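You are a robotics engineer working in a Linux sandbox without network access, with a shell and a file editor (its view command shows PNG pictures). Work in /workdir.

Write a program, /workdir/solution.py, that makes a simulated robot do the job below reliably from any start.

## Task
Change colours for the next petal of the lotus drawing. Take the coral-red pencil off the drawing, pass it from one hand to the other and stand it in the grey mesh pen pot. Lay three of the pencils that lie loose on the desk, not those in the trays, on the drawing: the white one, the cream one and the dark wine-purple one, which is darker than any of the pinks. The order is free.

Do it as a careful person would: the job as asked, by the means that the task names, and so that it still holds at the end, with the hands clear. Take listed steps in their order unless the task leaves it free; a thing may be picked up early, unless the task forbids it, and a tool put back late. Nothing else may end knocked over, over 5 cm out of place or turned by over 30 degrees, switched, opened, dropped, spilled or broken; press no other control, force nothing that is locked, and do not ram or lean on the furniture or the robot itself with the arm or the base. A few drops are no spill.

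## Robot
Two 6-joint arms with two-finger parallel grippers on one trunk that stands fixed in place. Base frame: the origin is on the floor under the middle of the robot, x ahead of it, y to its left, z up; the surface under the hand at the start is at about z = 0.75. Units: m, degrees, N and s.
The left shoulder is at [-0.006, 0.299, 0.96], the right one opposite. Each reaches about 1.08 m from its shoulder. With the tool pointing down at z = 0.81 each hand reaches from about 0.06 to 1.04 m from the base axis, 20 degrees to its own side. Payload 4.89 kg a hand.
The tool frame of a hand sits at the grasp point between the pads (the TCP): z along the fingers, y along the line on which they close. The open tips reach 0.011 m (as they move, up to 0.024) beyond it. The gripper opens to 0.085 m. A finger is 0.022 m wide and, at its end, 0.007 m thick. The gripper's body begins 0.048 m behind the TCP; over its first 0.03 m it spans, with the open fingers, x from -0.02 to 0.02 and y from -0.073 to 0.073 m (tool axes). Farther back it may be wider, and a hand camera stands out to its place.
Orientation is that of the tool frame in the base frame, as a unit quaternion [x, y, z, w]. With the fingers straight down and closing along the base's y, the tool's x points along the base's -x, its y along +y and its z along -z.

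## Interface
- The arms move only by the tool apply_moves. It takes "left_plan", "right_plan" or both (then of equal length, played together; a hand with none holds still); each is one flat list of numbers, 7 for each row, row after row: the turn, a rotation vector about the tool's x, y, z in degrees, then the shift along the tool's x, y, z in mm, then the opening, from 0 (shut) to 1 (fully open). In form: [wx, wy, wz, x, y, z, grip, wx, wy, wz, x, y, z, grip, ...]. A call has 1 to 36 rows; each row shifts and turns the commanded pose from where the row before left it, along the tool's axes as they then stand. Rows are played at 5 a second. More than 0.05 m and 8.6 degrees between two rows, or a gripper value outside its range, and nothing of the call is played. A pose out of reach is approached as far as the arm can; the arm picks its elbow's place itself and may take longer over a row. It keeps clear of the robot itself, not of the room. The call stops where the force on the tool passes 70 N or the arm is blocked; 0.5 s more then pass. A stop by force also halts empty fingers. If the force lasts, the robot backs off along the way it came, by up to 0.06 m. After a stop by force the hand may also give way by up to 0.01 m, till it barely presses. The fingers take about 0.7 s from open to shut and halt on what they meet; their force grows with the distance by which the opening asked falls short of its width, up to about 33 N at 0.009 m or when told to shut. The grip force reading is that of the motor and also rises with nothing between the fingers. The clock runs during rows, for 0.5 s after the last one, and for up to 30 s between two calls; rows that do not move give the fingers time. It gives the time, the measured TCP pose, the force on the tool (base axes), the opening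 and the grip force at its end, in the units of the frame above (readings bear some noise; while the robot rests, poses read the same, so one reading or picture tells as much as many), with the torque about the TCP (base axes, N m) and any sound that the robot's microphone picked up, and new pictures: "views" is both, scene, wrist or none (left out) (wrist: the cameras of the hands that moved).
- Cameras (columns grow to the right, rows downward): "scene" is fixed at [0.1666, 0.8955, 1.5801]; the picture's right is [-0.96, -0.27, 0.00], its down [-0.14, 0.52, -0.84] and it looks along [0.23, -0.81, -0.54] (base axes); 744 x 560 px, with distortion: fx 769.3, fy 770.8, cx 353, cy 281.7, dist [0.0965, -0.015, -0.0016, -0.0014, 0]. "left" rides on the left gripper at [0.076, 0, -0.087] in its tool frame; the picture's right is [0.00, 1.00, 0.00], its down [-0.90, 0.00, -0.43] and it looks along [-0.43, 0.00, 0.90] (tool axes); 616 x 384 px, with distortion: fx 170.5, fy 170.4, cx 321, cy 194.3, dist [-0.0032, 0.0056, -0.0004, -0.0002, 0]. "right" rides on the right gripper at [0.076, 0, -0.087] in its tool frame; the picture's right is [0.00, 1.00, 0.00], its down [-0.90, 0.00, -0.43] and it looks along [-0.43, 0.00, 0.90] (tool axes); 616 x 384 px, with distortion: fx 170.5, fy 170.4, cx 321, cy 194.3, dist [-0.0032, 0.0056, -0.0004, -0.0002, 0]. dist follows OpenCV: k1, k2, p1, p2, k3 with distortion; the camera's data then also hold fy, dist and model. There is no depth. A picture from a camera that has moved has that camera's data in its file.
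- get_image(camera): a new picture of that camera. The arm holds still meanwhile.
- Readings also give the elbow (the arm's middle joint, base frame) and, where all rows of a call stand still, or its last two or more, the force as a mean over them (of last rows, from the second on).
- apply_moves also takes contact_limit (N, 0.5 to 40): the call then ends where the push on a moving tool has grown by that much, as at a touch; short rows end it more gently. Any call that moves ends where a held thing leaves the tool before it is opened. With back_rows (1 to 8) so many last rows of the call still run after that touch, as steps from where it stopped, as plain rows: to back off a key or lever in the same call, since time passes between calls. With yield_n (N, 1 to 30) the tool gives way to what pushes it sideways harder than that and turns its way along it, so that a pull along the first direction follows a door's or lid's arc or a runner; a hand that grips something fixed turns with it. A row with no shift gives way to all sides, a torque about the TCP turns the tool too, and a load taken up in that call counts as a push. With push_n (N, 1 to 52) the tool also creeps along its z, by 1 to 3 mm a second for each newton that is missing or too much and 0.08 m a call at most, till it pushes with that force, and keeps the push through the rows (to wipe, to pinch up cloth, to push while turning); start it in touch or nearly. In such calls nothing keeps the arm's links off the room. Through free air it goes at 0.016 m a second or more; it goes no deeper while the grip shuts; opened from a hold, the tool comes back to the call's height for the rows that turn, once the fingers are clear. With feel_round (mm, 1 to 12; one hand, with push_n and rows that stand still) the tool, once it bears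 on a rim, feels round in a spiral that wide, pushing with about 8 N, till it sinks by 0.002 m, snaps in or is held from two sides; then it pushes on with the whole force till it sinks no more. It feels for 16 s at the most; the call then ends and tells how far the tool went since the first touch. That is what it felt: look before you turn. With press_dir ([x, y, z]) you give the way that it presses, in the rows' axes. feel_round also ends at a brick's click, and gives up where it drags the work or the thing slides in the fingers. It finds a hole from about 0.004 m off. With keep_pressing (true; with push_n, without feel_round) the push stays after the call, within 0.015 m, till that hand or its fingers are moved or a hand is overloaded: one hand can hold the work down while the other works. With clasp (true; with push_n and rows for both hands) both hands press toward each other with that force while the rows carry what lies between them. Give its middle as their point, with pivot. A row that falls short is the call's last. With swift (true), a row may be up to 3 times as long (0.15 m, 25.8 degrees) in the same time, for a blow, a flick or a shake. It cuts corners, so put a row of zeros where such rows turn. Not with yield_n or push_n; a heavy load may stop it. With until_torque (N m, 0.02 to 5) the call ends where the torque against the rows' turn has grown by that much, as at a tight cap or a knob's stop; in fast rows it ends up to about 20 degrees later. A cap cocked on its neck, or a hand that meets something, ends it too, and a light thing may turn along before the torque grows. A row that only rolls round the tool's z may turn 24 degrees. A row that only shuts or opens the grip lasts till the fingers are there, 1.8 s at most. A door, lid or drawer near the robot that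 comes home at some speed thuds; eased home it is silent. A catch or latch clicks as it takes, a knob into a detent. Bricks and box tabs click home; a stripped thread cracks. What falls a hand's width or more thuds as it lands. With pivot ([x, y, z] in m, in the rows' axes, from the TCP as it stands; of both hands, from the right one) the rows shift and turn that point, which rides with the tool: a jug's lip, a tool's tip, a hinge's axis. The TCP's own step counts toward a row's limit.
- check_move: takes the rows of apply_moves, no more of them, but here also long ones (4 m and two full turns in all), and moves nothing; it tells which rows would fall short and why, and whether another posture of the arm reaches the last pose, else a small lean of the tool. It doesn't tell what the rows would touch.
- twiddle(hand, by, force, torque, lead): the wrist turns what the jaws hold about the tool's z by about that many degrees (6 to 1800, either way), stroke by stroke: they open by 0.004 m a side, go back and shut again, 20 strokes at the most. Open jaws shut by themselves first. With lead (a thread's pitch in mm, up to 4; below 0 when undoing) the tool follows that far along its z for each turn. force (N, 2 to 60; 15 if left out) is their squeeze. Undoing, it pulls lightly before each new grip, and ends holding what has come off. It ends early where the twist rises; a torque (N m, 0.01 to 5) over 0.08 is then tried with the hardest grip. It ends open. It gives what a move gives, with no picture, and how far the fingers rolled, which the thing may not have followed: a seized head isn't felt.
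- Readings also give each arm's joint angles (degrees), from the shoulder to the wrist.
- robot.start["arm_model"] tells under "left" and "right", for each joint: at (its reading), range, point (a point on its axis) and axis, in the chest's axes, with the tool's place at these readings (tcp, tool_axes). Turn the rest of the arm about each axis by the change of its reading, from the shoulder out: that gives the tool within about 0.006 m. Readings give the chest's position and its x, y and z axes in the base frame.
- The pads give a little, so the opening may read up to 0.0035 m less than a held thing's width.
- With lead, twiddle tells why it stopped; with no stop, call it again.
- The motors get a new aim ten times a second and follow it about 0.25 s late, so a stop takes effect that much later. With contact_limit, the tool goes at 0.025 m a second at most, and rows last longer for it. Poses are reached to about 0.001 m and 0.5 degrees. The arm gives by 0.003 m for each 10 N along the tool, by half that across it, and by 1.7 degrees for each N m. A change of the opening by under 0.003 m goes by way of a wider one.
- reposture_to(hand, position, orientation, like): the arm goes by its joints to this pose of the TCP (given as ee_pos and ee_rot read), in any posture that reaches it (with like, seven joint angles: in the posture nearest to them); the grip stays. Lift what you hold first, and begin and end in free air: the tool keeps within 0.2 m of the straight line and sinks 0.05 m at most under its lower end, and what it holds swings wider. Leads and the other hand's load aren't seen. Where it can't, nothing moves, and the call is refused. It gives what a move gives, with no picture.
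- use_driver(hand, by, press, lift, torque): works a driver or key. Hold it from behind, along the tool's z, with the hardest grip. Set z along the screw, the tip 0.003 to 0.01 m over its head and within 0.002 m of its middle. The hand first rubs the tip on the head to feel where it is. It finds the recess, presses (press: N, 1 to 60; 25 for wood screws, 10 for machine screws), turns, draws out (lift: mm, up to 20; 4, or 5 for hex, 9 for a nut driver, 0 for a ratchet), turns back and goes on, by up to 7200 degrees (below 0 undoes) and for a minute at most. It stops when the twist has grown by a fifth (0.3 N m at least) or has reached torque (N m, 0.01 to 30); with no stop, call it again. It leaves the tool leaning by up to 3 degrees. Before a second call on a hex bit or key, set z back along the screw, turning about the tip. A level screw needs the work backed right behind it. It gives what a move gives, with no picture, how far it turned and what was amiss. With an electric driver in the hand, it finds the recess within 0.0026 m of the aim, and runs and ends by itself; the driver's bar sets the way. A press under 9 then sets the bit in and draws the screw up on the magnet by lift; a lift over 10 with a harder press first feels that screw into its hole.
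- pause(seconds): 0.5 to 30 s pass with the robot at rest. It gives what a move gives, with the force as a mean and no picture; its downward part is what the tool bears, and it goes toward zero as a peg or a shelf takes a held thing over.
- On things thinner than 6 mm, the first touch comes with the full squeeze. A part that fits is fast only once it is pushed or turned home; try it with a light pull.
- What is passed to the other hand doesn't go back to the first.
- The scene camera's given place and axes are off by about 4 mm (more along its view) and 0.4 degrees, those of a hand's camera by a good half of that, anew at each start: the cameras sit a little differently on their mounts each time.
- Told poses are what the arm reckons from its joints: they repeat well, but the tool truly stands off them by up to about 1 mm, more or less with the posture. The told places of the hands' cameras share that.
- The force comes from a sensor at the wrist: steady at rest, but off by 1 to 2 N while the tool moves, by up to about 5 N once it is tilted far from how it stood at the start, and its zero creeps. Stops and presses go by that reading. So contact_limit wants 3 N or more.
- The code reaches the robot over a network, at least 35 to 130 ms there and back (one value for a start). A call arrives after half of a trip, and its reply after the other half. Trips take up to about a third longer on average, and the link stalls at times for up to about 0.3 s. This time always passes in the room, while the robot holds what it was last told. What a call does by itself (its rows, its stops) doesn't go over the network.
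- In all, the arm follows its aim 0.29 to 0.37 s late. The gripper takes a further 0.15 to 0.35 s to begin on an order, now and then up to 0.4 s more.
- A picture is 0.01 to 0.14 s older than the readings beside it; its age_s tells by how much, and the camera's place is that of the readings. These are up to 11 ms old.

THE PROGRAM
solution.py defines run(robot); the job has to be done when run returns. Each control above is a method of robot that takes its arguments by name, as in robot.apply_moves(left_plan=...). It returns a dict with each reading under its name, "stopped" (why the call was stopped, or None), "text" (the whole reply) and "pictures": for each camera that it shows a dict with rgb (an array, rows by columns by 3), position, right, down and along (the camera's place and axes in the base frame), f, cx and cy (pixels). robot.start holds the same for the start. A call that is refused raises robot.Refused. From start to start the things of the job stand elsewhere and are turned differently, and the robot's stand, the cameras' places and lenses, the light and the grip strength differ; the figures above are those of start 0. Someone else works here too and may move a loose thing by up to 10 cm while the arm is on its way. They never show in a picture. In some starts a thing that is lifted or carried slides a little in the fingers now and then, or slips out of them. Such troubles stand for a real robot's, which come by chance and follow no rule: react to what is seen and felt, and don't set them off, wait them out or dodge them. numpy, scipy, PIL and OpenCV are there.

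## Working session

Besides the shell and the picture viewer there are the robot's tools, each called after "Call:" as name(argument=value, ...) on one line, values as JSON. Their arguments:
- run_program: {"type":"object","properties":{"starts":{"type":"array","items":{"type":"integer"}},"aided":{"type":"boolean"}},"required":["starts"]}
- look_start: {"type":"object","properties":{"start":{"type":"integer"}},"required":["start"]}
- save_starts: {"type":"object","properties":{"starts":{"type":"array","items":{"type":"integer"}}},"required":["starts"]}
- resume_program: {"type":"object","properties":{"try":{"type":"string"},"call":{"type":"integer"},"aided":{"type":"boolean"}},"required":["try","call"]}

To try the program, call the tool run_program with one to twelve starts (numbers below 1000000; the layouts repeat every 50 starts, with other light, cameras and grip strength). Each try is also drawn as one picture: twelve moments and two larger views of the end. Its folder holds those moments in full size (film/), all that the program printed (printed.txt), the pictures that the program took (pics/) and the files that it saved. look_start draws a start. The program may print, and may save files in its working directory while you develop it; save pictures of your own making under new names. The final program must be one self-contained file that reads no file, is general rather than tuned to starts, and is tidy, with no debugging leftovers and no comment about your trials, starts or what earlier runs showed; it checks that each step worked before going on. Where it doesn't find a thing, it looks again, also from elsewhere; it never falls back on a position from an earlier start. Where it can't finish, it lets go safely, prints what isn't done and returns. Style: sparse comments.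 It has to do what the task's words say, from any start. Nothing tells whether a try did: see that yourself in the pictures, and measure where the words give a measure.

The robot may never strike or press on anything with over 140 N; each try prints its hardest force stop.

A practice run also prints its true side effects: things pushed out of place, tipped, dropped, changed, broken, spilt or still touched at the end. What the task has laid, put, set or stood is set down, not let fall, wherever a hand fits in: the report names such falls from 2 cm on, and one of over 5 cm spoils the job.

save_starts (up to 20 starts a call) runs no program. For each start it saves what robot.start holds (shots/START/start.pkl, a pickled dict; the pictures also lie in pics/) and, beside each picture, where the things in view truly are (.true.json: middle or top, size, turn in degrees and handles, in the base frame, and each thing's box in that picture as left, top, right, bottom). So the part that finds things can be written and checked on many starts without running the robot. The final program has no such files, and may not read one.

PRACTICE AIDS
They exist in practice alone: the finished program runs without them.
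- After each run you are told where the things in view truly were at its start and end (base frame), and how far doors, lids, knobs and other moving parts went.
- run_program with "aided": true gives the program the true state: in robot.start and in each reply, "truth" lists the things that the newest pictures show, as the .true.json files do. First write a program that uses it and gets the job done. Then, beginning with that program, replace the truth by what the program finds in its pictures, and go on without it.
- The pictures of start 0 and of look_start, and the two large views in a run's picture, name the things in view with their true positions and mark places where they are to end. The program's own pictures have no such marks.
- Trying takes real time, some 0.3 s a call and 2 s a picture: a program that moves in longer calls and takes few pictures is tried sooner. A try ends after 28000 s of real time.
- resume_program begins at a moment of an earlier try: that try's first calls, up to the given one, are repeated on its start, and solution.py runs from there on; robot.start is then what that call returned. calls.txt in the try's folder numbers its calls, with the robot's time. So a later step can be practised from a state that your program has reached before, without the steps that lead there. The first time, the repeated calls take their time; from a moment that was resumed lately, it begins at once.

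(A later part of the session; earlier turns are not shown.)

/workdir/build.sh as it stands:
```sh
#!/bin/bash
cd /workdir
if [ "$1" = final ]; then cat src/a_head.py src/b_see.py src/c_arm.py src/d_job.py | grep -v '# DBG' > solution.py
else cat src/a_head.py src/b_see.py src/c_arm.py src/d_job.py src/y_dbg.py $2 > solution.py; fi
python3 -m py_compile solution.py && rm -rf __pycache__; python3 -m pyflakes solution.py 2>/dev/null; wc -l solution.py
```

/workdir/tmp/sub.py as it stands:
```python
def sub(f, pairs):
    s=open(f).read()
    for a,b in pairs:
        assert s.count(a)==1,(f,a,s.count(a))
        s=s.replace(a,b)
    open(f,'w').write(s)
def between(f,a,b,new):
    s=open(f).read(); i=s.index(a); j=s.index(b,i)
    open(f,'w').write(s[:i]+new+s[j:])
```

```bash
cd /workdir; cat src/a_head* src/b_see*
```

```text
"""Swap the pencils on the lotus drawing: the coral one into the pot, three others onto the sheet."""
from contextlib import suppress
from dataclasses import dataclass, replace
from itertools import product

import cv2
import numpy as np
from scipy import ndimage
from scipy.spatial.transform import Rotation

X, Y, UP = np.eye(3)
DESK, DESK_TINT = 0.75, np.array([1.04, 0.98, 0.98])
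LENGTH, RADIUS, CONE = 0.172, 0.0038, 0.013
POT_RADIUS, POT_FLOOR, POT_RIM = 0.04, DESK + 0.006, DESK + 0.098
SHEET, SHEET_TOP = np.array([0.305, 0.231]), DESK + 0.022
FULL, NARROW = 0.085, 0.022
TIPS = 0.0244          # how far the nearly shut finger ends reach beyond the TCP
CAMERA = np.array([0.076, 0.0, -0.087])
PINCH = np.array([0.0, 0.0, 0.022])        # where a pencil picked off the desk sits in the tool frame
CARRY = SHEET_TOP + 0.018                  # loads travel this low, so that a slip is a short fall
MEETING = np.array([0.5, -0.15, 0.86])
LEAN, ENTRY = np.radians(22), 0.135        # the slant and the length of the way into the pot
MIDDLE_FIRST = (0, 0.01, -0.01, 0.02, -0.02, 0.03, -0.03, 0.04, -0.04, 0.05, -0.05)
POINT_FREE = (0, -0.01, 0.01, -0.02, 0.02, -0.03, -0.04, -0.05)
POINT_FIRST = (0.055, 0.05, 0.06, 0.045, 0.04, *MIDDLE_FIRST[:-4])
NAMES = {"pale": "the white or the cream pencil", "wine": "the wine-purple pencil"}


class Trouble(Exception):
    """A step did not work out."""


class OutOfReach(Trouble):
    """This hand cannot get at the pencil."""


class Missing(Trouble):
    """A thing was looked for everywhere in vain."""


def unit(v):
    return np.asarray(v, float) / np.linalg.norm(v)


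def level(angle):
    return np.array([np.cos(angle), np.sin(angle), 0.0])


def heading(v):
    return np.arctan2(v[1], v[0])


def at(xy, z):
    return np.array([xy[0], xy[1], z])


def span(half, step):
    n = int(round(half / step))
    return np.arange(-n, n + 1) * step


def turned(about, angle):
    return Rotation.from_rotvec(angle * about).as_matrix()


def axes(x, z):
    """Tool orientation with the given z, and x as near to the given one as can be."""
    z = unit(z)
    x = unit(x - np.dot(x, z) * z)
    return np.column_stack([x, np.cross(z, x), z])


def downward(angle):
    """Fingers straight down, the hand camera looking out along this heading."""
    return axes(-level(angle), -UP)


# ---------------------------------------------------------------- pictures

class View:
    """A hand camera's picture, with that hand's own gripper masked out."""

    def __init__(self, picture, pose, width):
        self.rgb = picture["rgb"].astype(np.float32)
        self.origin = np.asarray(picture["position"], float)
        self.axes = np.array([picture[k] for k in ("right", "down", "along")], float)
        self.lens = [picture["f"], picture.get("fy", picture["f"]), picture["cx"], picture["cy"]]
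        self.dist = picture.get("dist", np.zeros(5))
        self.free = np.ones(self.rgb.shape[:2], np.uint8)
        self.mask_gripper(pose, width / 2)
        self.desk = self.balance()

    def mask_gripper(self, pose, half):
        end = TIPS + 0.002 - 0.013 * (2 * half / FULL) ** 2.5
        parts = [[(0.012, half, end), (0.012, half + 0.01, end), (-0.012, half, end),
                  (0.012, half + 0.012, end - 0.04), (-0.012, half, end - 0.04), (0.012, half, -0.06)],
                 [(0.016, half + 0.002, end - 0.034), (0.016, half + 0.024, end - 0.036),
                  (0.016, 0.6 * half + 0.055, -0.07), (0.02, 0.08, -0.09), (0.02, 0.004, -0.09)],
                 [(0.015, -0.03, -0.054), (0.015, 0.03, -0.054), (0.04, 0.04, -0.1), (0.04, -0.04, -0.1)]]
        for part, side in product(parts, (1, -1)):
            u, v, _ = self.pixels(pose[0] + np.multiply(part, [1, side, 1]) @ pose[1].T)
            cv2.fillConvexPoly(self.free, cv2.convexHull(np.int32(np.column_stack([u, v]))), 0)

    def pixels(self, points):
        x, y, z = np.moveaxis((points - self.origin) @ self.axes.T, -1, 0)
        x, y = np.clip([x, y] / np.maximum(z, 0.01), -3, 3)
        k1, k2, p1, p2, k3 = self.dist
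        r2 = x * x + y * y
        radial = 1 + r2 * (k1 + r2 * (k2 + r2 * k3))
        fx, fy, cx, cy = self.lens
        u = cx + fx * (x * radial + 2 * p1 * x * y + p2 * (r2 + 2 * x * x))
        v = cy + fy * (y * radial + 2 * p2 * x * y + p1 * (r2 + 2 * y * y))
        return u, v, (z > 0.01) & (radial > 0.7) & (r2 < 6)

    def sample(self, points):
        """Colours at a grid of 3D points, and which of them are in sight."""
        u, v, ahead = self.pixels(points)
        u, v = np.float32(u), np.float32(v)
        rgb = cv2.remap(self.rgb, u, v, cv2.INTER_LINEAR, borderMode=cv2.BORDER_REPLICATE)
        return rgb, ahead & (cv2.remap(self.free, u, v, cv2.INTER_NEAREST) > 0)

    def patch(self, middle, along, across, s, t):
        return self.sample(middle + s[:, None, None] * along + t[None, :, None] * across)

    def onto(self, point, z):
        """Where the line of sight through a point meets this height."""
        return self.origin + (point - self.origin) * (z - self.origin[2]) / (point[2] - self.origin[2])

    def balance(self):
        """Takes out most of the colour cast that the dark desk shows, and gives the desk's brightness."""
        rgb, seen = self.patch(at(self.origin, DESK), X, Y, span(0.35, 0.01), span(0.35, 0.01))
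        grey = rgb[seen & (np.ptp(rgb, axis=2) < 0.35 * rgb.max(2) + 3) & (rgb.max(2) < 120)]
        if len(grey) < 20:
            return 50.0
        tone = np.median(grey, axis=0) + 1
        self.rgb /= np.float32(tone / tone.mean() / DESK_TINT) ** 0.75
        return float(tone.mean())


def ridge(rgb, gap):
    """How far each pixel's colour stands out from both of its sides along axis 1."""
    a, b = rgb - np.roll(rgb, gap, 1), rgb - np.roll(rgb, -gap, 1)
    aa, bb, ab = (np.einsum("ijk,ijk->ij", p, q) for p, q in ((a, a), (b, b), (a, b)))
    return np.sqrt(np.clip(np.minimum(np.minimum(aa, bb), ab), 0, None))


def redness(rgb):
    return (rgb[..., 0] - rgb[..., 1:].max(-1)) / (rgb[..., 0] + 20)


def best_run(gain):
    """First and last index of the stretch with the largest sum."""
    total = np.concatenate([[0], np.cumsum(gain)])
    last = np.argmax(total - np.minimum.accumulate(total))
    return int(np.argmin(total[:last + 1])), int(max(last - 1, 0))


def best_over_angles(images, angles, rate):
    """Per pixel, the best that rate makes of the images with axis 0 laid along each angle."""
    rows, columns = images[0].shape[:2]
    size = int(np.hypot(rows, columns)) + 2
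    best, angle = np.zeros((rows, columns), np.float32), np.zeros((rows, columns))
    for degrees in angles:
        turn = cv2.getRotationMatrix2D((columns // 2, rows // 2), -float(degrees), 1)
        turn[:, 2] += (size // 2 - columns // 2, size // 2 - rows // 2)
        score = rate(*(cv2.warpAffine(np.float32(image), turn, (size, size)) for image in images))
        score = cv2.warpAffine(score, turn, (columns, rows), flags=cv2.WARP_INVERSE_MAP | cv2.INTER_LINEAR)
        angle[score > best] = np.radians(degrees)
        best = np.maximum(best, score)
    return best, angle


@dataclass
class Pencil:
    middle: np.ndarray
    axis: np.ndarray       # from the blunt end to the point
    length: float = LENGTH
    width: float = 2 * RADIUS
    colour: np.ndarray = None
    light: float = 0.0     # brightest channel as a multiple of the desk's brightness
    purity: float = 0.0    # redness beside the glint
    apart: float = 1.0     # share of its sides where bare desk shows
    score: float = 1.0
    whole: bool = True     # both ends in sight
    task: str = ""         # the kind that it was laid as

    def points(self, n=2):
        return self.middle + np.outer(np.linspace(-0.5, 0.5, n), self.axis) * LENGTH

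    def distance(self, points):
        offset = (np.asarray(points) - self.middle)[..., :2]
        along = np.clip(offset @ self.axis[:2], -self.length / 2, self.length / 2)
        return np.linalg.norm(offset - along[..., None] * self.axis[:2], axis=-1)

    def same(self, other, tolerance=0.01):
        return abs(self.axis @ other.axis) > 0.98 and min(
            self.distance(other.middle), other.distance(self.middle)) < tolerance

    @property
    def raised(self):
        return self.middle[2] > SHEET_TOP

    @property
    def hue(self):
        """0 for pure red, 1 for magenta, below 0 toward yellow."""
        red, green, blue = self.colour
        return (blue - green) / max(red - green, 1)

    @property
    def kind(self):
        """White and cream count as pale; wine has a pink's hue but is much darker."""
        red, green, blue = self.colour
        if min(self.colour) > 0.68 * max(self.colour) and (red + blue) / 2 - green < 0.07 * red:
            return "pale" if self.light > 2.3 else "other"
        if green > 0.68 * red or self.light < 1.5 or self.purity < 0.28:
            return "other"
        if -0.12 < self.hue < 0.22:
            return "red"
        return "wine" if 0.22 <= self.hue < 0.53 and (self.light < 3.2 or self.raised) else "other"


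def fit_pencil(view, middle, axis):
    """Refines a rough level line into a measured pencil."""
    s, t = span(0.135, 0.0015), span(0.02, 0.0005)
    mid, inner = len(t) // 2, np.flatnonzero(np.abs(s) < 0.075)
    for reach in (9, 4, 2, 0):
        across = np.cross(UP, axis)
        rgb, seen = view.patch(middle, axis, across, s, t)
        contrast = ridge(cv2.blur(rgb, (5, 1)), 15) * seen / view.desk
        soft = np.float32(contrast / (contrast + 0.5))
        shifts = np.linspace(-reach, reach, 13)
        first, last = (g.reshape(-1, 1) for g in np.meshgrid(shifts, shifts))
        columns = mid + first + (last - first) * np.linspace(0, 1, len(inner))
        values = ndimage.map_coordinates(cv2.GaussianBlur(soft, (0, 0), 4, sigmaY=0.1),
                                         [np.broadcast_to(inner, columns.shape), columns], order=1)
        k = np.argmax(values.mean(1))
        middle = middle + across * (first[k] + last[k]) * 0.00025
        axis = unit(axis * 0.15 + across * (last[k] - first[k]) * 0.0005)
    line = contrast[:, mid - 1:mid + 2].mean(1)
    typical = np.percentile(line[inner], 60)
    a, b = best_run(np.minimum(line, 0.7 * typical) - 0.35 * typical)
    if typical < 0.12 or b - a < 35:
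        return None
    section = np.median(rgb[a + 10:b - 9], axis=0)
    stand = np.linalg.norm(section - (section[mid - 16] + section[mid + 16]) / 2, axis=1)
    width = 0.0005 * np.sum(stand[mid - 15:mid + 16] > 0.5 * stand[mid - 4:mid + 5].max())
    colour = section[mid - 4:mid + 5].mean(0)
    purity = redness(section[mid - 7:mid + 8]).max()
    core = rgb[:, mid - 2:mid + 3].mean(1)
    tan = np.minimum(core[:, 0] - core[:, 1], core[:, 1] - core[:, 2]) / colour.max()
    wood = [np.sort(tan[max(end - 9, 0):end + 9])[-4:].mean() for end in (a + 5, b - 5)]
    point = 1 if wood[1] > wood[0] else -1
    if middle[2] > SHEET_TOP and s[b] - s[a] > LENGTH + 0.015 and max(wood) > 0.07:
        # Its line runs on into a stroke of the drawing, so only the point counts.
        n = int(LENGTH / (s[1] - s[0]))
        a, b = (b - n, b) if point > 0 else (a, a + n)
    sides = rgb[a:b + 1][:, (np.abs(t) > 0.009) & (np.abs(t) < 0.014)]
    apart = np.mean((sides.max(2) < 2 * view.desk) & (np.ptp(sides, axis=2) < 0.6 * view.desk))
    whole = a > 3 and b < len(s) - 4 and seen[a - 3:b + 4, mid].all()
    return Pencil(middle + axis * (s[a] + s[b]) / 2, point * axis, s[b] - s[a], width, colour,
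                  colour.max() / view.desk, purity, apart, soft[a:b + 1, mid].mean(), bool(whole))


def find_pencils(view, middle, half, least=0.3, step=0.002):
    """Everything pencil-like that lies level at the height of middle, within half = (dx, dy) of it."""
    def rate(rgb, seen):
        contrast = ridge(cv2.blur(rgb, (1, 5)), int(round(0.0078 / step))) * seen
        return cv2.blur(np.sqrt(contrast / (contrast + 0.5)), (1, int(0.15 / step))) ** 2

    s, t = span(half[0], step), span(half[1], step)
    rgb, seen = view.patch(middle, X, Y, s, t)
    best, angle = best_over_angles((cv2.GaussianBlur(rgb, (0, 0), 0.5) / view.desk, seen), range(0, 180, 4), rate)
    peaks = np.argwhere((best == ndimage.maximum_filter(best, 5)) & (best > least))
    tried, found = [], []
    for i, j in sorted(peaks, key=lambda p: -best[p[0], p[1]])[:300]:
        rough = Pencil(middle + (s[i], t[j], 0), level(angle[i, j]), 0.14)
        if not any(rough.same(other, 0.005) for other in tried):
            tried.append(rough)
            pencil = fit_pencil(view, rough.middle, rough.axis)
            if pencil and not any(pencil.same(other, 0.005) for other in found):
                found.append(pencil)
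    return found


@dataclass
class Sheet:
    middle: np.ndarray
    axis: np.ndarray       # the long one, pointing away from the robot
    score: float

    def margin(self, points):
        """How far inside its edges these points lie."""
        offset = (np.asarray(points) - self.middle) @ np.column_stack([self.axis, np.cross(UP, self.axis)])
        return (SHEET / 2 - np.abs(offset)).min(-1)


def find_sheet(view, around, within, angles=range(0, 180, 5), step=0.003):
    """The rectangle of the drawing's size that is paper inside and no paper just outside."""
    def band(image, inner, outer):
        sizes = [tuple(int(n) | 1 for n in np.maximum(SHEET[::-1] + 2 * grow, 0) / step) for grow in (outer, inner)]
        sums = [cv2.boxFilter(image, -1, size, normalize=False) for size in sizes]
        return (sums[0] - sums[1]) / (np.prod(sizes[0]) - np.prod(sizes[1]))

    def rate(paper, bare):
        inside, outside = band(paper - bare, -0.015, 0), band(bare - paper, 0, 0.015)
        return np.minimum(inside, outside + 0.1) + 0.2 * (inside + outside) - 2 * band(bare, -1, -0.01)

    s = span(within + 0.21, step)
    rgb, seen = view.patch(at(around, SHEET_TOP), X, Y, s, s)
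    light = (rgb.min(2) > 1.3 * view.desk) & (rgb.mean(2) > 2.3 * view.desk)
    for _ in range(2):
        best, angle = best_over_angles((light & seen, ~light & seen), angles, rate)
        best *= np.hypot(s[:, None], s) <= within
        i, j = np.unravel_index(np.argmax(best), best.shape)
        angles = np.degrees(angle[i, j]) + np.arange(-4, 5)
    middle, axis = at(around, SHEET_TOP) + (s[i], s[j], 0), level(angle[i, j])
    return Sheet(middle, axis if axis @ middle > 0 else -axis, float(best[i, j]))


def find_pot(view, around, within, step=0.002):
    """The pot's foot point and a score: a thin ring at the rim's height over a grey floor."""
    s = span(within + POT_RADIUS + 0.02, step)
    radius = np.hypot(*np.meshgrid(*[span(POT_RADIUS + 0.02, step)] * 2))

    def share(image, seen, where):
        kernel = np.float32(where) / where.sum()
        return cv2.filter2D(np.float32(image * seen), -1, kernel) / np.maximum(
            cv2.filter2D(np.float32(seen), -1, kernel), 0.8)

    rgb, seen = view.patch(at(around, POT_RIM), X, Y, s, s)
    grey = np.uint8(rgb.min(2))
    thin = cv2.absdiff(grey, cv2.medianBlur(grey, 9)) / view.desk
    rim = share(thin / (thin + 0.3), seen, np.abs(radius - POT_RADIUS + 0.001) < 0.0013)
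    rgb, seen = view.patch(at(around, POT_FLOOR), X, Y, s, s)
    steel = (rgb.min(2) > 1.5 * view.desk) & (np.ptp(rgb, axis=2) < 0.2 * rgb.max(2))
    floor = share(steel, seen, radius < POT_RADIUS - 0.004) - share(steel, seen, np.abs(radius - 0.053) < 0.006)
    score = rim * np.clip(floor / 0.6, 0, 1) * (np.hypot(s[:, None], s) <= within)
    i, j = np.unravel_index(np.argmax(score), score.shape)
    return at(around, POT_FLOOR) + (s[i], s[j], 0), float(score[i, j])


def red_along(view, starts, directions, s):
    """Mean redness along each of these lines, over what is in sight of them."""
    rgb, seen = view.sample(starts[:, None] + s[None, :, None] * directions[:, None])
    return (np.clip(redness(rgb) / 0.2 - 0.75, 0, 1) * seen).sum(1) / np.maximum(seen.sum(1), 0.5 * len(s))


def red_reach(view, start, direction, across):
    """How far a red barrel goes on from start along this direction; None if its end is not in sight."""
    s = np.arange(0, 0.32, 0.001)
    rgb, seen = view.patch(start, direction, across, s, span(0.005, 0.001))
    red = ndimage.median_filter((redness(rgb) * seen).max(1), 7)
    first = np.argmax(red[:30])
    last = first + np.argmax(np.append(red[first:-1], 0) < 0.55 * red[first])
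    return s[last] if red[first] > 0.3 and seen[last:last + 4, 5].all() else None


def find_standing(sights):
    """The red pencil that leans in the pot in every one of these (view, pot); None if there is none."""
    leans = list(product(np.radians(range(0, 360, 5)), np.radians(range(100, 270, 10)), (0.029, 0.033, 0.037)))
    feet = np.array([0.033 * level(side + gap) + RADIUS * UP for side, gap, _ in leans])
    ways = np.array([out * level(side) + (POT_RIM - POT_FLOOR) * UP for side, _, out in leans]) - feet
    ways /= np.linalg.norm(ways, axis=1, keepdims=True)
    s = np.linspace(0.03, LENGTH - 2 * CONE, 24)
    score = np.min([red_along(view, pot + feet, ways, s) for view, pot in sights], axis=0)
    k = np.argmax(score)
    middle = sights[-1][1] + feet[k] + ways[k] * LENGTH / 2
    return Pencil(middle, ways[k], score=score[k]) if score[k] > 0.6 else None
```

```bash
cd /workdir; cat src/c_arm.py; cat src/y_dbg.py
```

```text
# ---------------------------------------------------------------- arms

class Arm:
    """Closed-form kinematics of one arm in its elbow-up posture."""
    UPPER, FORE, OFFSET, LINK, HAND = 0.425, 0.392, 0.134, 0.1, 0.242

    def __init__(self, side, start):
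        model = start["arm_model"][side]
        self.mirror = np.array([1.0, -1.0 if side == "left" else 1.0, 1.0])
        self.base = np.add(start["chest position"], model["point"][0])
        self.limits = np.radians(np.delete(model["range"], 2, 0))

    def solve(self, p, R):
        """Joint angles, the wrist's pitch, and the places of elbow and wrist joints."""
        x, z = self.mirror * R[:, 0], self.mirror * R[:, 2]
        w = self.mirror * (p - self.base) - self.HAND * z
        pan = heading(w) - np.arcsin(min(1.0, self.OFFSET / np.hypot(w[0], w[1])))
        out, side = level(pan), level(pan + np.pi / 2)
        link = unit(np.cross(z, side))
        w1 = w - self.LINK * link - self.OFFSET * side
        bend = (w1 @ w1 - self.UPPER ** 2 - self.FORE ** 2) / (2 * self.UPPER * self.FORE)
        elbow = np.arccos(np.clip(bend, -1, 1))
        lift = np.arctan2(w1 @ out, w1[2]) - np.arctan2(
            self.FORE * np.sin(elbow), self.UPPER + self.FORE * np.cos(elbow))
        pitch = np.arctan2(-link[2], link @ out)
        roll = np.arctan2(np.cross(-link, x) @ z, -link @ x)
        q = np.array([pan, lift, elbow, lift + elbow - pitch, np.arccos(z @ side), roll])
        middle = self.UPPER * (np.sin(lift) * out + np.cos(lift) * UP)
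        joints = np.array([middle, w1, w1 + self.OFFSET * side, w])
        return q, pitch, self.base + self.mirror * joints

    def slack(self, p, R):
        """Degrees left to the nearest joint limit or awkward posture."""
        q, _, joints = self.solve(p, R)
        if np.linalg.norm((joints[3] - self.base)[:2]) < self.OFFSET + 0.09:
            return -1.0
        room = min((q - self.limits[:, 0]).min(), (self.limits[:, 1] - q).min(),
                   min(q[4], np.pi - q[4]) - np.radians(15))
        return np.degrees(room)

    def drawn_in(self, p, R):
        """This pose, brought as much nearer to the shoulder as it needs to leave the elbow bent."""
        for _ in range(30):
            if self.solve(p, R)[0][2] < np.radians(10):
                p = p - 0.005 * unit(at(p - self.base, 0))
        return p, R

    def blend(self, a, b, shares):
        """Orientations between two poses, turning the way the joints allow."""
        ends = []
        for p, R in (a, b):
            q, pitch, _ = self.solve(p, R)
            ends.append(np.array([q[0], pitch, q[4], q[5]]))
        for share in shares:
            pan, pitch, yaw, roll = ends[0] + share * (ends[1] - ends[0])
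            side = level(pan + np.pi / 2)
            link = np.cos(pitch) * level(pan) - np.sin(pitch) * UP
            z = np.cos(yaw) * side + np.sin(yaw) * np.cross(side, link)
            x = -np.cos(roll) * link - np.sin(roll) * np.cross(z, link)
            yield axes(self.mirror * x, self.mirror * z)

    def path(self, poses, step=0.04, turn=8.0):
        """Poses in steps that fit one row each, along straight legs."""
        out = [poses[0]]
        for a, b in zip(poses, poses[1:]):
            probe = Rotation.from_matrix(list(self.blend(a, b, np.linspace(0, 1, 9))))
            swing = 8 * np.degrees((probe[:-1].inv() * probe[1:]).magnitude().max())
            n = max(1, int(np.ceil(max(np.linalg.norm(b[0] - a[0]) / step, swing / turn))))
            shares = np.arange(1, n + 1) / n
            out += [(a[0] + s * (b[0] - a[0]), R) for s, R in zip(shares, self.blend(a, b, shares))]
        return out


class Hand:
    """One arm's moves. Each raises Trouble if it is stopped unasked or a held pencil is gone."""

    def __init__(self, job, side):
        self.job, self.side = job, side
        self.arm = Arm(side, job.state)
        self.opening = FULL
        self.held = None       # blunt end and point of the held pencil, in the tool frame
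        self.rest = (np.array([0.42, -0.55, 1.1]) * self.arm.mirror, downward(0))

    @property
    def pose(self):
        state = self.job.state
        return (np.array(state[self.side + "_ee_pos"]),
                Rotation.from_quat(state[self.side + "_ee_rot"]).as_matrix())

    @property
    def width(self):
        return self.job.state[self.side + "_grip_width"]

    @property
    def holding(self):
        return self.held is not None

    @property
    def crosswise(self):
        return abs(self.held[1, 0] - self.held[0, 0]) > 0.8 * LENGTH

    def spheres(self, p, R, load=True):
        """Centres and radii of balls that cover the gripper, its camera and its load."""
        half = self.opening / 2
        balls = [(0, 0, -0.09, 0.042), (0, 0, -0.14, 0.045), (0, 0, -0.19, 0.05), (0, 0, -0.25, 0.06),
                 (0.08, 0, -0.1, 0.03), (0.05, 0, -0.125, 0.03), (-0.045, 0, -0.1, 0.028)]
        for side in (1, -1):
            balls += [(0, side * (half + 0.004), TIPS - 0.012, 0.012), (0, side * (half + 0.01), -0.015, 0.018),
                      (0, side * (0.7 * half + 0.026), -0.05, 0.022), (0, side * 0.048, -0.085, 0.026)]
        if load and self.holding:
            balls += [(*point, RADIUS) for point in np.linspace(*self.held, 12)]
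        balls = np.array(balls)
        return p + balls[:, :3] @ R.T, balls[:, 3]

    def lowest(self, p, R):
        centres, radii = self.spheres(p, R)
        return (centres[:, 2] - radii).min()

    def play(self, rows, **options):
        """Plays rows; tells whether they ended at a touch that was asked for."""
        for first in range(0, len(rows), 36):
            plan = [float(v) for row in rows[first:first + 36] for v in row]
            self.job.note(self.job.robot.apply_moves(**{self.side + "_plan": plan}, **options))
            if self.job.state["stopped"]:
                if "contact_limit" in options:
                    return True
                raise Trouble(f"the {self.side} arm was stopped")
        return False

    def go(self, *poses, step=0.04):
        path = self.arm.path([self.pose, *poses], step)
        self.play([[*Rotation.from_matrix(A.T @ B).as_rotvec(degrees=True), *(A.T @ (b - a) * 1000),
                    self.opening / FULL] for (a, A), (b, B) in zip(path, path[1:])])
        if np.linalg.norm(self.pose[0] - poses[-1][0]) > 0.01:
            raise Trouble(f"the {self.side} arm fell short")

    def shift(self, by, step=0.02, **options):
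        n = max(1, int(np.ceil(np.linalg.norm(by) / step)))
        return self.play([[0, 0, 0, *(self.pose[1].T @ by * 1000 / n), self.opening / FULL]] * n, **options)

    def feel(self, by, step=0.002, limit=3):
        return self.shift(by, step, contact_limit=limit)

    def grip(self, width, rows=1):
        """Moves the fingers to this width, spread over so many rows."""
        steps = np.linspace(min(self.width, FULL), width, rows + 1)[1:]
        self.opening = width
        self.play([[0] * 6 + [max(0.0, w / FULL)] for w in (*steps, width, width)])

    def pinch(self):
        """Shuts the fingers; tells whether just one pencil is between them."""
        self.grip(0)
        return 0.005 < self.width < 0.0095

    def release(self, width=NARROW, rows=1):
        self.held = None
        self.grip(width, rows)

    def look(self):
        return View(self.job.robot.get_image(camera=self.side)["pictures"][self.side], self.pose, self.width)

    def measure_held(self):
        """Corrects where the held red pencil is by the end that the own camera sees; gives that view."""
        view, (p, R) = self.look(), self.pose
        start, way = (PINCH + 0.015 * X, X) if self.crosswise else ((TIPS + 0.01) * UP, UP)
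        reach = red_reach(view, p + R @ start, R @ way, R @ Y)
        if reach is None:
            return view
        end = start + reach * way
        if self.crosswise:
            self.held = self.held + (end[0] + CONE * (self.held[1, 0] > 0) - self.held[:, 0].max()) * X
        else:
            # Held by its point, it can swing; its length then tells where on the line of sight the end is.
            sight = CAMERA + np.outer(np.arange(0.12, 0.3, 0.0005), unit(end - CAMERA))
            butt = sight[np.argmin(np.abs(np.linalg.norm(sight, axis=1) - np.linalg.norm(self.held[0])))]
            self.held = np.array([butt, butt - LENGTH * unit(butt)])
        return view



np.set_printoptions(precision=4, suppress=True, linewidth=200)
def log(*a):
    with open("log.txt", "a") as f: print(*a, file=f)
def show(p):
    return "%s %s %.0f° L%.0f w%.1f c%s h%.2f l%.2f a%.2f s%.2f %s" % (p.kind, p.middle.round(3), np.degrees(heading(p.axis)), p.length*1000, p.width*1000, p.colour.astype(int), p.hue, p.light, p.apart, p.score, "W" if p.whole else "part")
_look = Hand.look
def look(self):
    self.job.npic = getattr(self.job, "npic", 0) + 1
    log("PIC", self.job.npic, self.side, self.job.state["clock"], self.width, self.pose[0])
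    return _look(self)
Hand.look = look
```

```bash
cd /workdir; sed -n 1,300p src/d_job.py
```

```text
# ---------------------------------------------------------------- the job

class Job:
    def __init__(self, robot):
        self.robot, self.state = robot, robot.start
        self.left, self.right = self.hands = Hand(self, "left"), Hand(self, "right")
        self.sheet = self.pot = None
        self.standing = None       # the coral pencil in the pot, relative to the pot
        self.loose, self.laid = [], []
        self.missed = []           # places where a grasp failed
        self.lost_at = None
        self.passed = self.potted = False
        self.surveys = 0

    def note(self, state):
        self.state = state
        if state["stopped"]: log("stop", state["clock"], state["stopped"][:130], self.left.width, self.right.width)  # DBG
        for hand in self.hands:
            if hand.holding and hand.width < 0.002:
                p, R = hand.pose
                hand.held, self.lost_at = None, at(p + R @ hand.held.mean(0), DESK)
                raise Trouble(f"the pencil slipped out of the {hand.side} hand")

    # ---- getting about

    def room(self, hand, p, R, load=True):
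        """The gap between a hand at this pose and the pot with what stands in it."""
        if self.pot is None:
            return 1.0
        centres, radii = hand.spheres(p, R, load)
        offset = centres - self.pot
        gap = np.hypot(np.maximum(np.hypot(*offset.T[:2]) - POT_RADIUS, 0), np.maximum(centres[:, 2] - POT_RIM, 0))
        if self.standing:
            gap = np.minimum(gap, np.linalg.norm(offset[:, None] - self.standing.points(15), axis=2).min(1) - 0.01)
        return (gap - radii).min()

    def travel(self, hand, goal, floor=CARRY, step=0.04):
        """Moves by the lowest way that keeps above floor, off the pot and within the arm's range."""
        start = hand.pose
        need = min(0.015, self.room(hand, *start) - 0.002, self.room(hand, *goal) - 0.002)
        ways = []
        for rise, aside in product((0, 0.04, 0.08, 0.13), (0, 0.06, 0.12)):
            ends = [hand.arm.drawn_in(p + UP * max(0, floor + rise - hand.lowest(p, R)), R) for p, R in (start, goal)]
            if aside:
                middle = (ends[0][0] + ends[1][0]) / 2
                away = unit(at(middle - (hand.arm.base if self.pot is None else self.pot), 0))
                ends.insert(1, (middle + aside * away, next(hand.arm.blend(*ends, [0.5]))))
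            way = [start, *ends, goal]
            way = [b for a, b in zip(way, way[1:]) if np.linalg.norm(a[0] - b[0]) + np.abs(a[1] - b[1]).max() > 0.003]
            path = hand.arm.path([start, *way], 0.02)
            bottom = min(floor, hand.lowest(*start), hand.lowest(*goal)) - 0.004
            fault = max(max(need - self.room(hand, *pose), bottom - hand.lowest(*pose),
                            -0.01 * hand.arm.slack(*pose)) for pose in path)
            ways.append((fault, way))
            if fault <= 0:
                break
        fault, way = min(ways, key=lambda w: w[0])
        if len(ways) > 1: log("detour", hand.side, len(ways), fault, start[0], goal[0])  # DBG
        if way:
            hand.go(*way, step=step)

    def park(self, hand):
        if not hand.holding and np.linalg.norm(hand.pose[0] - hand.rest[0]) > 0.02:
            self.travel(hand, hand.rest, POT_RIM + 0.02)

    def make_way(self, hand):
        self.park(self.left if hand is self.right else self.right)

    def look_at(self, hand, point, height, way=None, tilt=0):
        """A view of this point from about so high above it, slanting as much as the arm's reach asks."""
        self.make_way(hand)
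        if not hand.holding:
            hand.opening = FULL
        way = heading(point - hand.arm.base) if way is None else way
        for rise, lean in product((0, 0.04, 0.08), np.radians([tilt, 12, 24, 36, -15, -30])):
            R = axes(-level(way), np.sin(lean) * level(way) - np.cos(lean) * UP)
            p = point + (height + rise) * (UP - np.tan(1.25 * lean + 0.09) * level(way)) - R @ CAMERA
            if hand.arm.slack(p, R) > 10 and self.room(hand, p, R) > 0.02:
                break
        else:
            raise OutOfReach(f"the {hand.side} hand has no place to look from")
        self.travel(hand, (p, R), min(hand.lowest(p, R), POT_RIM + 0.02))
        view = hand.look()
        if self.pot is not None:
            self.sight_pot(view, self.pot, 0.14)
        return view

    # ---- finding things

    def sight_pot(self, view, around, within):
        """Notes the pot's place if this view shows it clearly; tells whether it does."""
        pot, score = find_pot(view, around, within)
        log("pot", pot, round(score, 2))  # DBG
        clear = score > 0.5 and np.linalg.norm((pot - view.origin)[:2]) < 0.32
        if clear:
            self.pot = pot
        return clear

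    def locate_pot(self):
        """Looks until the pot has been seen from close by; gives that view."""
        places = [at(xy, DESK) for xy in product((0.45, 0.57), (0.28, 0.06, 0.46, -0.15))]
        for place in ([] if self.pot is None else [self.pot]) + places:
            for _ in range(2):
                view = self.look_at(self.left, place, 0.32, tilt=12)
                pot, score = find_pot(view, place, 0.25)
                log("locate", pot, round(score, 2))  # DBG
                if score > 0.5 and np.linalg.norm(pot - place) < 0.08:
                    self.pot = pot
                    return view
                if score < 0.35:
                    break
                place = pot
        raise Missing("the pen pot is not to be found")

    def note_sheet(self, sheet):
        """Takes the drawing's new place, and the pencils on it to have gone along."""
        old, self.sheet = self.sheet, sheet
        if old and np.linalg.norm(sheet.middle - old.middle) > 0.02:
            turn = turned(UP, np.arcsin(np.cross(old.axis, sheet.axis)[2]))
            for pencil in self.laid:
                pencil.middle, pencil.axis = sheet.middle + turn @ (pencil.middle - old.middle), turn @ pencil.axis

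    def locate_sheet(self):
        """Looks until the whole drawing has been seen; gives that view."""
        places = [at(xy, SHEET_TOP) for xy in product((0.88, 0.65), (-0.12, -0.4, 0.12))]
        for place in ([self.sheet.middle] if self.sheet else []) + places:
            for height in (0.36, 0.42):
                view = self.look_at(self.right, place, height)
                sheet = find_sheet(view, place, 0.25)
                log("sheet", sheet)  # DBG
                if sheet.score > 0.55 and np.linalg.norm(sheet.middle - place) < 0.1:
                    self.note_sheet(sheet)
                    return view
                if sheet.score < 0.35:
                    break
                place = sheet.middle
        raise Missing("the drawing is not to be found")

    def pencils(self, view, around, half):
        """The pencils in a view, each at the height of what it lies on."""
        found = []
        for pencil in find_pencils(view, at(around, DESK + RADIUS), half):
            raised = view.onto(pencil.middle, SHEET_TOP + RADIUS)
            if self.sheet and self.sheet.margin(raised) > 0:
                pencil = fit_pencil(view, raised, pencil.axis)
            if pencil and pencil.score > 0.55 and pencil.light > 1.3:
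                found.append(pencil)
        return found

    def fits(self, pencil, kind):
        """Whether this may be the wanted pencil, as far as it is in sight."""
        if pencil.kind != kind or any(pencil.same(other, 0.012) for other in self.laid):
            return False
        shortest = 0.06 if not pencil.whole else 0.155 if pencil.raised or pencil.width > 0.0085 else 0.135
        # Coral is told from carmine and from the trays' rims by its hue and brightness.
        return (pencil.width < 0.0105 and shortest < pencil.length < 0.195 and (pencil.raised or pencil.apart > 0.55)
                and (kind != "red" or 0.03 < pencil.hue < 0.11 and pencil.light > 3.3))

    def remember(self, pencils):
        for pencil in pencils:
            twins = [other for other in self.loose if other.same(pencil)]
            if pencil.whole or not any(other.whole for other in twins):
                self.loose = [other for other in self.loose if not other.same(pencil)] + [pencil]

    def survey(self):
        """Maps the desk, from other places each time."""
        self.loose = []
        y = (-0.13, -0.35, 0.05)[self.surveys % 3]
        self.surveys += 1
        self.remember(self.pencils(self.locate_sheet(), self.sheet.middle, (0.25, 0.3)))
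        stops = [(self.right, (x, y)) for x in (0.72, 0.57, 0.42)]
        if self.surveys > 1:
            stops += [(self.left, (x, y + 0.4)) for x in (0.42, 0.56)]
        for hand, xy in stops:
            self.remember(self.pencils(self.look_at(hand, at(xy, DESK), 0.33, way=0), xy, (0.18, 0.46)))
        for p in self.loose: log("  map", show(p)) if p.kind != "other" and p.apart > 0.4 or p.middle[2] > SHEET_TOP and p.score > 0.75 else 0  # DBG

    def examine(self, hand, kind, place, height):
        """The wanted pencil near this place, seen whole and from close by, and its neighbours."""
        for _ in range(3):
            seen = self.pencils(self.look_at(hand, place, height), place, (0.24, 0.24))
            matches = [pencil for pencil in seen if self.fits(pencil, kind)]
            for p in seen: log("  near", show(p), any(p is m for m in matches)) if p.kind != "other" and p.apart > 0.4 or p.middle[2] > SHEET_TOP and p.score > 0.75 else 0  # DBG
            if not matches:
                return None
            pencil = min(matches, key=lambda p: self.rank(p, kind, place))
            if pencil.whole and np.linalg.norm((pencil.middle - place)[:2]) < 0.05 and height < 0.25:
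                return pencil, [other for other in seen if not other.same(pencil, 0.005)]
            place, height = pencil.middle, 0.22
        return None

    def rank(self, pencil, kind, place):
        """The darkest is the wine-purple one; otherwise the nearest, and a lost one before one that lay there."""
        if kind == "wine":
            return pencil.light
        return (pencil.distance(place) + 0.05 * (not pencil.whole) - (kind == "red" and pencil.raised)
                + 0.1 * any(pencil.same(other) for other in self.loose))

    def seek(self, hand, kind):
        """Looks where the pencil was lost or last seen, and then all over the desk."""
        if self.lost_at is not None:
            place, self.lost_at = self.lost_at, None
            if found := self.examine(hand, kind, place, 0.3):
                return found
        for again in range(4):
            if again:
                self.survey()
            matches = [pencil for pencil in self.loose if self.fits(pencil, kind)]
            matches.sort(key=lambda p: (p.raised != (kind == "red"), self.rank(p, kind, hand.pose[0])))
            for rough in matches[:3]:
                self.loose = [other for other in self.loose if other is not rough]
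                if found := (self.examine(hand, kind, rough.middle, 0.22)
                             or self.examine(hand, kind, rough.middle, 0.34)):
                    return found
        raise Missing(f"no {kind} pencil is to be found")

    # ---- picking up and laying down

    def plan_grasp(self, hand, pencil, neighbours, stations):
        """The pose at the desk and the opening that keep the fingers off other things; None if out of reach."""
        best = None
        for (order, station), flip, opening in product(enumerate(stations), (1, -1), (NARROW, 0.017)):
            hand.opening = opening
            p = pencil.middle + station * pencil.axis + (TIPS - RADIUS) * UP
            R = downward(heading(-flip * pencil.axis))
            slack = min(hand.arm.slack(p + rise * UP, R) for rise in (0, 0.05))
            room = min(self.room(hand, p + rise * UP, R) for rise in (0, 0.025, 0.05))
            if slack < 3 or room < 0:
                continue
            prints = p + np.array(list(product((-0.011, 0, 0.011), np.linspace(-1, 1, 7) * (opening / 2 + 0.007)))) @ R.T[:2]
            gaps = [other.distance(prints).min() - RADIUS for other in neighbours]
            if not pencil.raised:
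                gaps.append(-self.sheet.margin(prints).max())
            cost = (0.1 * order + 0.7 * (opening < NARROW) + 400 * max(0, 0.004 - min(gaps, default=1))
                    + 80 * max(0, 0.025 - room) + 0.05 * max(0, 25 - slack)
                    + 0.08 * Rotation.from_matrix(R.T @ hand.pose[1]).magnitude()
                    + sum(np.linalg.norm(p - place) < 0.008 for place in self.missed))
            if best is None or cost < best[0]:
                best = cost, p, R, opening
        return best and best[1:]

    def pick(self, hand, pencil, neighbours, stations):
        plan = self.plan_grasp(hand, pencil, neighbours, stations)
        if plan is None:
            raise OutOfReach(f"the {hand.side} hand cannot get at the pencil")
        p, R, hand.opening = plan
        self.lost_at = at(pencil.middle, DESK)
        self.travel(hand, (p + 0.04 * UP, R))
        seen = fit_pencil(hand.look(), pencil.middle, pencil.axis)
        log("aim", seen and show(seen), plan[0], plan[2])  # DBG
        if not (seen and seen.score > 0.45 and seen.same(pencil) and seen.length > 0.08 and seen.distance(p) < 0.01
                and (not seen.whole or np.linalg.norm(seen.middle - pencil.middle) < 0.025)):
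            raise Trouble("the pencil has been moved")
        across = np.cross(UP, seen.axis)
        p = p + across * ((seen.middle - p) @ across)
        R = axes(seen.axis * np.sign(seen.axis @ R[:, 0]), -UP)
        hand.go((p + 0.017 * UP, R))
        for limit in (3, 5):
            hand.feel(at((0, 0), DESK + TIPS - 0.006 - hand.pose[0][2]), limit=limit)
            if hand.pose[0][2] < p[2] + 0.0035:
                break
            hand.shift(0.003 * UP)
        else:
            self.missed.append(p)
            raise Trouble("something lies under the fingers")
        log("touch", hand.pose[0] - p)  # DBG
        hand.shift(0.0012 * UP)
        if not hand.pinch():
            self.missed.append(p)
            raise Trouble("the fingers did not close on one pencil")
        hand.held = PINCH + np.outer((pencil.points() - p) @ R[:, 0], X)
        self.loose = [other for other in self.loose if not other.same(pencil, 0.02)]
        hand.shift(UP * max(0.01, CARRY - hand.lowest(*hand.pose)), step=0.015)
        self.lost_at = None

    def plan_place(self, hand):
        """The pose that lays the held pencil well inside the drawing and apart from the others."""
        along, across = self.sheet.axis, np.cross(UP, self.sheet.axis)
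        options = []
        for s, t, way in product(span(0.13, 0.01), span(0.09, 0.01), (along, -along, across, -across)):
            pencil = Pencil(self.sheet.middle + s * along + t * across + RADIUS * UP, way)
            margin = self.sheet.margin(pencil.points()).min()
            gap = min((other.distance(pencil.points(9)).min() for other in self.laid), default=1)
            if margin < 0.008 or gap < 0.026:
                continue
            R = downward(heading(way))
            p = at(pencil.middle - R @ hand.held.mean(0), SHEET_TOP + TIPS)
            slack = min(hand.arm.slack(p + rise * UP, R) for rise in (0, 0.06))
            if slack > 3:
                cost = (abs(t) + 0.3 * abs(s + 0.03) + 0.1 * (way is not along) + 2 * max(0, 0.03 - margin)
                        + 3 * max(0, 0.036 - gap) + 0.004 * max(0, 20 - slack)
                        + 0.1 * sum(np.linalg.norm(p - place) < 0.03 for place in self.missed))
                options.append((cost, p, R, pencil))
        if not options:
            raise Trouble("no free place on the drawing is within reach")
        return min(options, key=lambda option: option[0])[1:]

    def carry_in(self, hand, p, R):
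        """Brings the load over the drawing by its near edge, not across the trays and heaps at its sides."""
```

```bash
cd /workdir; sed -n 300,560p src/d_job.py
```

```text
        """Brings the load over the drawing by its near edge, not across the trays and heaps at its sides."""
        along, offset = self.sheet.axis, hand.pose[0] - p
        if abs(offset @ np.cross(UP, along)) > 0.08 and self.sheet.margin(hand.pose[0]) < 0:
            gate = p + along * min(offset @ along, -0.31)
            if self.room(hand, gate, R) > 0.015:
                self.travel(hand, (gate, R), step=0.03)
        self.travel(hand, (p, R), step=0.03)

    def set_down(self, hand, height):
        """Lowers the held pencil until it lies at this height, lets go and lifts the hand."""
        for limit in (3, 8):
            hand.feel(at((0, 0), height + TIPS - 0.008 - hand.pose[0][2]), limit=limit)
            above = hand.pose[0][2] - TIPS - height
            log("down", above, hand.width)  # DBG
            if above < 0.005:
                break
        if not -0.006 < above < 0.011:
            self.missed.append(at(hand.pose[0], height + TIPS))
            raise Trouble("the pencil did not come down where it should")
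        hand.shift(0.0015 * UP)
        hand.release()
        hand.shift(0.06 * UP)

    def lies_on_sheet(self, pencil):
        """Whether a look from just above shows this pencil on the drawing; notes where exactly."""
        hand = self.right
        hand.opening = NARROW
        out = unit(at(pencil.middle - hand.arm.base, 0))
        R = downward(heading(pencil.axis * np.sign(pencil.axis @ out)))
        spots = [pencil.middle - back * out + (TIPS + height) * UP
                 for back, height in ((0, 0.057), (0.015, 0.04), (0.03, 0.057), (0.05, 0.04), (0.07, 0.057))]
        for p in [p for p in spots if hand.arm.slack(p, R) > 3][:2]:
            self.travel(hand, (p, R))
            view, across = hand.look(), np.cross(UP, pencil.axis)
            for aside in (0, 0.007, -0.007, 0.014, -0.014):
                seen = fit_pencil(view, pencil.middle + aside * across, pencil.axis)
                log("laid", aside, seen and show(seen))  # DBG
                if (seen and seen.score > 0.55 and self.sheet.margin(seen.middle) > 0.015
                        and not any(seen.same(other) for other in self.laid if other is not pencil)):
                    pencil.middle = pencil.middle + across * ((seen.middle - pencil.middle) @ across)
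                    return True
        return False

    def lay(self, kind):
        hand = self.right
        if not hand.holding:
            self.pick(hand, *self.seek(hand, kind), MIDDLE_FIRST)
        for _ in range(3):
            p, R, pencil = self.plan_place(hand)
            self.carry_in(hand, at(p, CARRY + TIPS + 0.002), R)
            sheet = find_sheet(hand.look(), self.sheet.middle, 0.12, np.degrees(heading(self.sheet.axis)) + span(30, 5))
            log("over", p, sheet)  # DBG
            if sheet.score < 0.18:
                self.locate_sheet()
            elif np.linalg.norm(sheet.middle - self.sheet.middle) > 0.03:
                self.note_sheet(sheet)
            else:
                break
        else:
            raise Trouble("the drawing does not show under the hand")
        self.set_down(hand, SHEET_TOP)
        if not self.lies_on_sheet(pencil):
            self.lost_at = at(pencil.middle, DESK)
            raise Trouble("the pencil does not show on the drawing")
        self.laid.append(replace(pencil, task=kind))

    # ---- the coral pencil

    def hand_over(self):
        """The right hand offers the pencil point up, and the left takes it by that end."""
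        giver, taker = self.right, self.left
        way = unit(Y + UP)
        R = axes(way * np.sign(giver.held[1, 0]), Y - UP)
        self.travel(giver, (MEETING - R @ PINCH, R), step=0.03)
        taker.opening = 0.045
        self.travel(taker, (MEETING + 0.17 * way, axes(-X, -way)), POT_RIM + 0.02)
        giver.measure_held()
        p, R = giver.pose
        s = np.concatenate([np.linspace(-0.07, -0.045, 6), np.linspace(0.015, 0.055, 12)])
        lines = np.array(list(product(span(0.008, 0.001), np.radians(span(40, 1)))))
        score = red_along(taker.look(), p + R @ PINCH + np.outer(lines[:, 0], R[:, 2]),
                          np.array([turned(X, angle) @ way for angle in lines[:, 1]]), s)
        offset, swing = lines[score > score.max() - 0.03].mean(0) if score.max() > 0.4 else (0, 0)
        reach = max(abs(giver.held[1, 0]) - 0.016, 0.042)
        log("offer", giver.held[:, 0], score.max(), offset, np.degrees(swing))  # DBG
        grasp = p + R @ PINCH + offset * R[:, 2] + reach * turned(X, swing) @ way
        way = turned(X, np.clip(swing, -0.17, 0.17)) @ way
        taker.go((grasp + 0.055 * way, axes(-X, -way)))
        taker.feel(grasp - taker.pose[0], step=0.005, limit=4)
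        short = (taker.pose[0] - grasp) @ way
        if short > 0.012 or not taker.pinch():
            raise Trouble("the left hand did not get hold of the pencil")
        point = short + reach - abs(giver.held[1, 0])
        taker.held = np.outer([point + LENGTH, point], UP)
        giver.held, self.passed = None, True
        giver.grip(0.03)
        giver.shift(-0.06 * R[:, 2])
        self.park(giver)

    def plan_stand(self, hand):
        """The pose that has the pencil's blunt end on the pot's floor, leaning much as it will rest."""
        axis = unit(hand.held[1] - hand.held[0])
        now = hand.pose[1]
        options = []
        for side, spin in product(np.radians(range(0, 360, 30)), np.radians(range(0, 360, 30))):
            up = np.cos(LEAN) * UP + np.sin(LEAN) * level(side)
            R = turned(up, spin) @ axes(level(side), up) @ axes(Y, axis).T
            p = self.pot - 0.018 * level(side) - R @ hand.held[0]
            slack = min(hand.arm.slack(p + out * up, R) for out in (0, ENTRY))
            room = self.room(hand, p, R, load=False)
            if slack > 3 and room > 0.003:
                cost = (Rotation.from_matrix(now.T @ R).magnitude() + 0.05 * max(0, 25 - slack)
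                        + 100 * max(0, 0.015 - room) + max(0, -R[0, 2]))
                options.append((cost, p, R, up))
        if not options:
            raise OutOfReach("the pot is out of reach with this hold")
        return min(options, key=lambda option: option[0])[1:]

    def stand(self):
        hand = self.left
        trusted = hand.crosswise       # held so, the pencil goes in with the pot out of the camera's sight
        for _ in range(5):
            p, R, up = self.plan_stand(hand)
            self.travel(hand, (p + ENTRY * up, R), POT_RIM + 0.015, step=0.03)
            if self.sight_pot(hand.measure_held(), self.pot, 0.14) or trusted:
                p, R, up = self.plan_stand(hand)
                log("entry", hand.held.ravel(), p + ENTRY * up - hand.pose[0], up)  # DBG
                if np.linalg.norm(p + ENTRY * up - hand.pose[0]) > 0.025:
                    continue
                hand.go((p + ENTRY * up, R), step=0.015)
                if not hand.feel((0.025 - ENTRY) * up, step=0.005):
                    hand.feel(-0.055 * up, step=0.003)
                log("stood", (hand.pose[0] - p) @ up)  # DBG
                if (hand.pose[0] - p) @ up < 0.045:
                    hand.release(0.07, rows=8)
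                    hand.shift(-0.06 * R[:, 2])
                    self.lost_at = at(self.pot, DESK)
                    return
                hand.go((p + ENTRY * up, R), step=0.015)
            self.locate_pot()
            trusted = True
        raise OutOfReach("the pencil does not go into the pot with this hold")

    def in_pot(self):
        """Whether views from two sides show the coral pencil standing in the pot."""
        self.standing = self.standing or Pencil(0.08 * UP, UP)
        for turn in (0.7, -0.7):
            sights = [(self.locate_pot(), self.pot)]
            way = heading(self.pot - self.left.arm.base) + turn
            sights.append((self.look_at(self.left, self.pot, 0.32, way, tilt=12), self.pot))
            if found := find_standing(sights):
                self.standing = replace(found, middle=found.middle - self.pot)
                log("standing", found.middle, found.axis, found.score)  # DBG
                self.lost_at, self.potted = None, True
                return True
        self.standing = None
        return False

    def pot_coral(self):
        if not (self.left.holding or self.right.holding):
            if self.passed and self.in_pot():
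                return
            # Once passed, the pencil stays with the left hand.
            hand, stations = (self.left, POINT_FIRST) if self.passed else (self.right, POINT_FREE)
            self.pick(hand, *self.seek(hand, "red"), stations)
        if self.right.holding:
            self.hand_over()
        try:
            self.stand()
        except OutOfReach:
            self.put_aside(self.left)
            raise
        if not self.in_pot():
            raise Trouble("the pencil does not show in the pot")

    # ---- keeping at it

    def back_off(self):
        """After trouble: empty hands open and draw back, a loaded one rises."""
        for hand in sorted(self.hands, key=lambda h: h.holding):
            if hand.holding:
                hand.shift(UP * max(0.005, CARRY - hand.lowest(*hand.pose)))
            elif hand.lowest(*hand.pose) < 1.0:
                hand.grip(max(hand.opening, NARROW))
                hand.shift(-0.06 * hand.pose[1][:, 2])

    def put_aside(self, hand):
        """Sets a held pencil down on the bare desk in front of the robot, as far from other things as can be."""
        R = downward(0) if hand.crosswise else axes(-X, -2.5 * Y - UP)
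        ends = hand.held @ R.T
        options = []
        for xy in product((0.47, 0.52), span(0.28, 0.04)):
            p = at(xy - ends.mean(0)[:2], DESK - ends[:, 2].min() + RADIUS)
            line = p + np.linspace(*ends, 9)
            gaps = [other.distance(line).min() for other in self.loose] + [-self.sheet.margin(line).max()]
            if hand.arm.slack(p, R) > 5:
                options.append((min(*gaps, self.room(hand, p, R), 0.1) - 0.05 * np.linalg.norm(p - hand.pose[0]), p))
        p = max(options, key=lambda option: option[0])[1]
        self.make_way(hand)
        self.travel(hand, (p + (CARRY - DESK) * UP, R), step=0.03)
        hand.feel((DESK - CARRY - 0.01) * UP)
        hand.shift(0.0015 * UP)
        hand.release()
        hand.shift(-0.06 * R[:, 2])
        self.lost_at = at(p + ends.mean(0), DESK)

    def attempt(self, step, *arguments, tries=7):
        """Runs a step until it works; tells whether it did."""
        for _ in range(tries):
            try:
                step(*arguments)
                return True
            except Missing as why:
                print(f"Giving up: {why}.")
                break
            except (Trouble, self.robot.Refused) as why:
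                print(f"Trying again: {why}.")
                log("TROUBLE", self.state["clock"], why)  # DBG
                with suppress(Trouble, self.robot.Refused):
                    self.back_off()
        for hand in self.hands:
            if hand.holding:
                with suppress(Trouble, self.robot.Refused):
                    self.put_aside(hand)
        self.lost_at = None
        return False

    def recheck(self):
        """Forgets those pencils that are no longer on the drawing."""
        self.locate_sheet()
        self.laid = [pencil for pencil in self.laid if self.lies_on_sheet(pencil)]

    def unlaid(self):
        wanted = ["pale", "pale", "wine"]
        for pencil in self.laid:
            wanted.remove(pencil.task)
        return wanted

    def run(self):
        self.attempt(self.locate_pot, tries=2)
        if self.attempt(self.survey, tries=2):
            for _ in range(2):
                if self.pot is not None and not self.potted:
                    self.attempt(self.pot_coral)
                for kind in self.unlaid():
                    self.attempt(self.lay, kind)
                self.attempt(self.recheck, tries=2)
                if self.potted and not self.unlaid():
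                    break
        for hand in self.hands:
            self.attempt(self.park, hand, tries=2)
        if not self.potted:
            print("Not done: the coral pencil is not standing in the pot.")
        for kind in self.unlaid():
            print(f"Not done: {NAMES[kind]} is not on the drawing.")


def run(robot):
    Job(robot).run()
```

```bash
cd /workdir; cp -r src tmp/src_012; PYTHONPATH=tmp python3 - <<'E'
from sub import *
sub('src/d_job.py',[("+ 3 * max(0, 0.036 - gap)","+ 6 * max(0, 0.038 - gap)")])
E
cat tmp/t12.py | head -40; ./build.sh dev
```

```text
import pickle,sys,json,glob
exec(open('solution.py').read())
def log(*a): pass
class Rb: pass
rb=Rb(); rb.start=pickle.load(open('shots/21/start.pkl','rb'))
for dx,dy in [(0.1,0),(0.1,0.05)]:
    job=Job(rb); job.sheet=Sheet(np.array([0.846+dx,-0.122+dy,0.772]),level(np.radians(10)),1); h=job.right
    out=[]
    for st in (0,0.05,-0.03,-0.05):
        job.laid=[]; o=''
        h.held=PINCH+np.outer(np.array([-0.086,0.086])-st,X)
        for k in range(3):
            try: p,R,pen=job.plan_place(h)
            except Trouble: o+=' NONE'; break
            job.laid.append(pen); d=pen.middle-job.sheet.middle
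            o+=' (%.0f %.0f %s m%.0f sl%.0f)'%(1000*d@job.sheet.axis,1000*d@np.cross(UP,job.sheet.axis),'A' if pen.axis@job.sheet.axis>.9 else 'X',1000*job.sheet.margin(pen.points()).min(),h.arm.slack(p,R))
        print(dx,dy,st,o)
1119 solution.py
```

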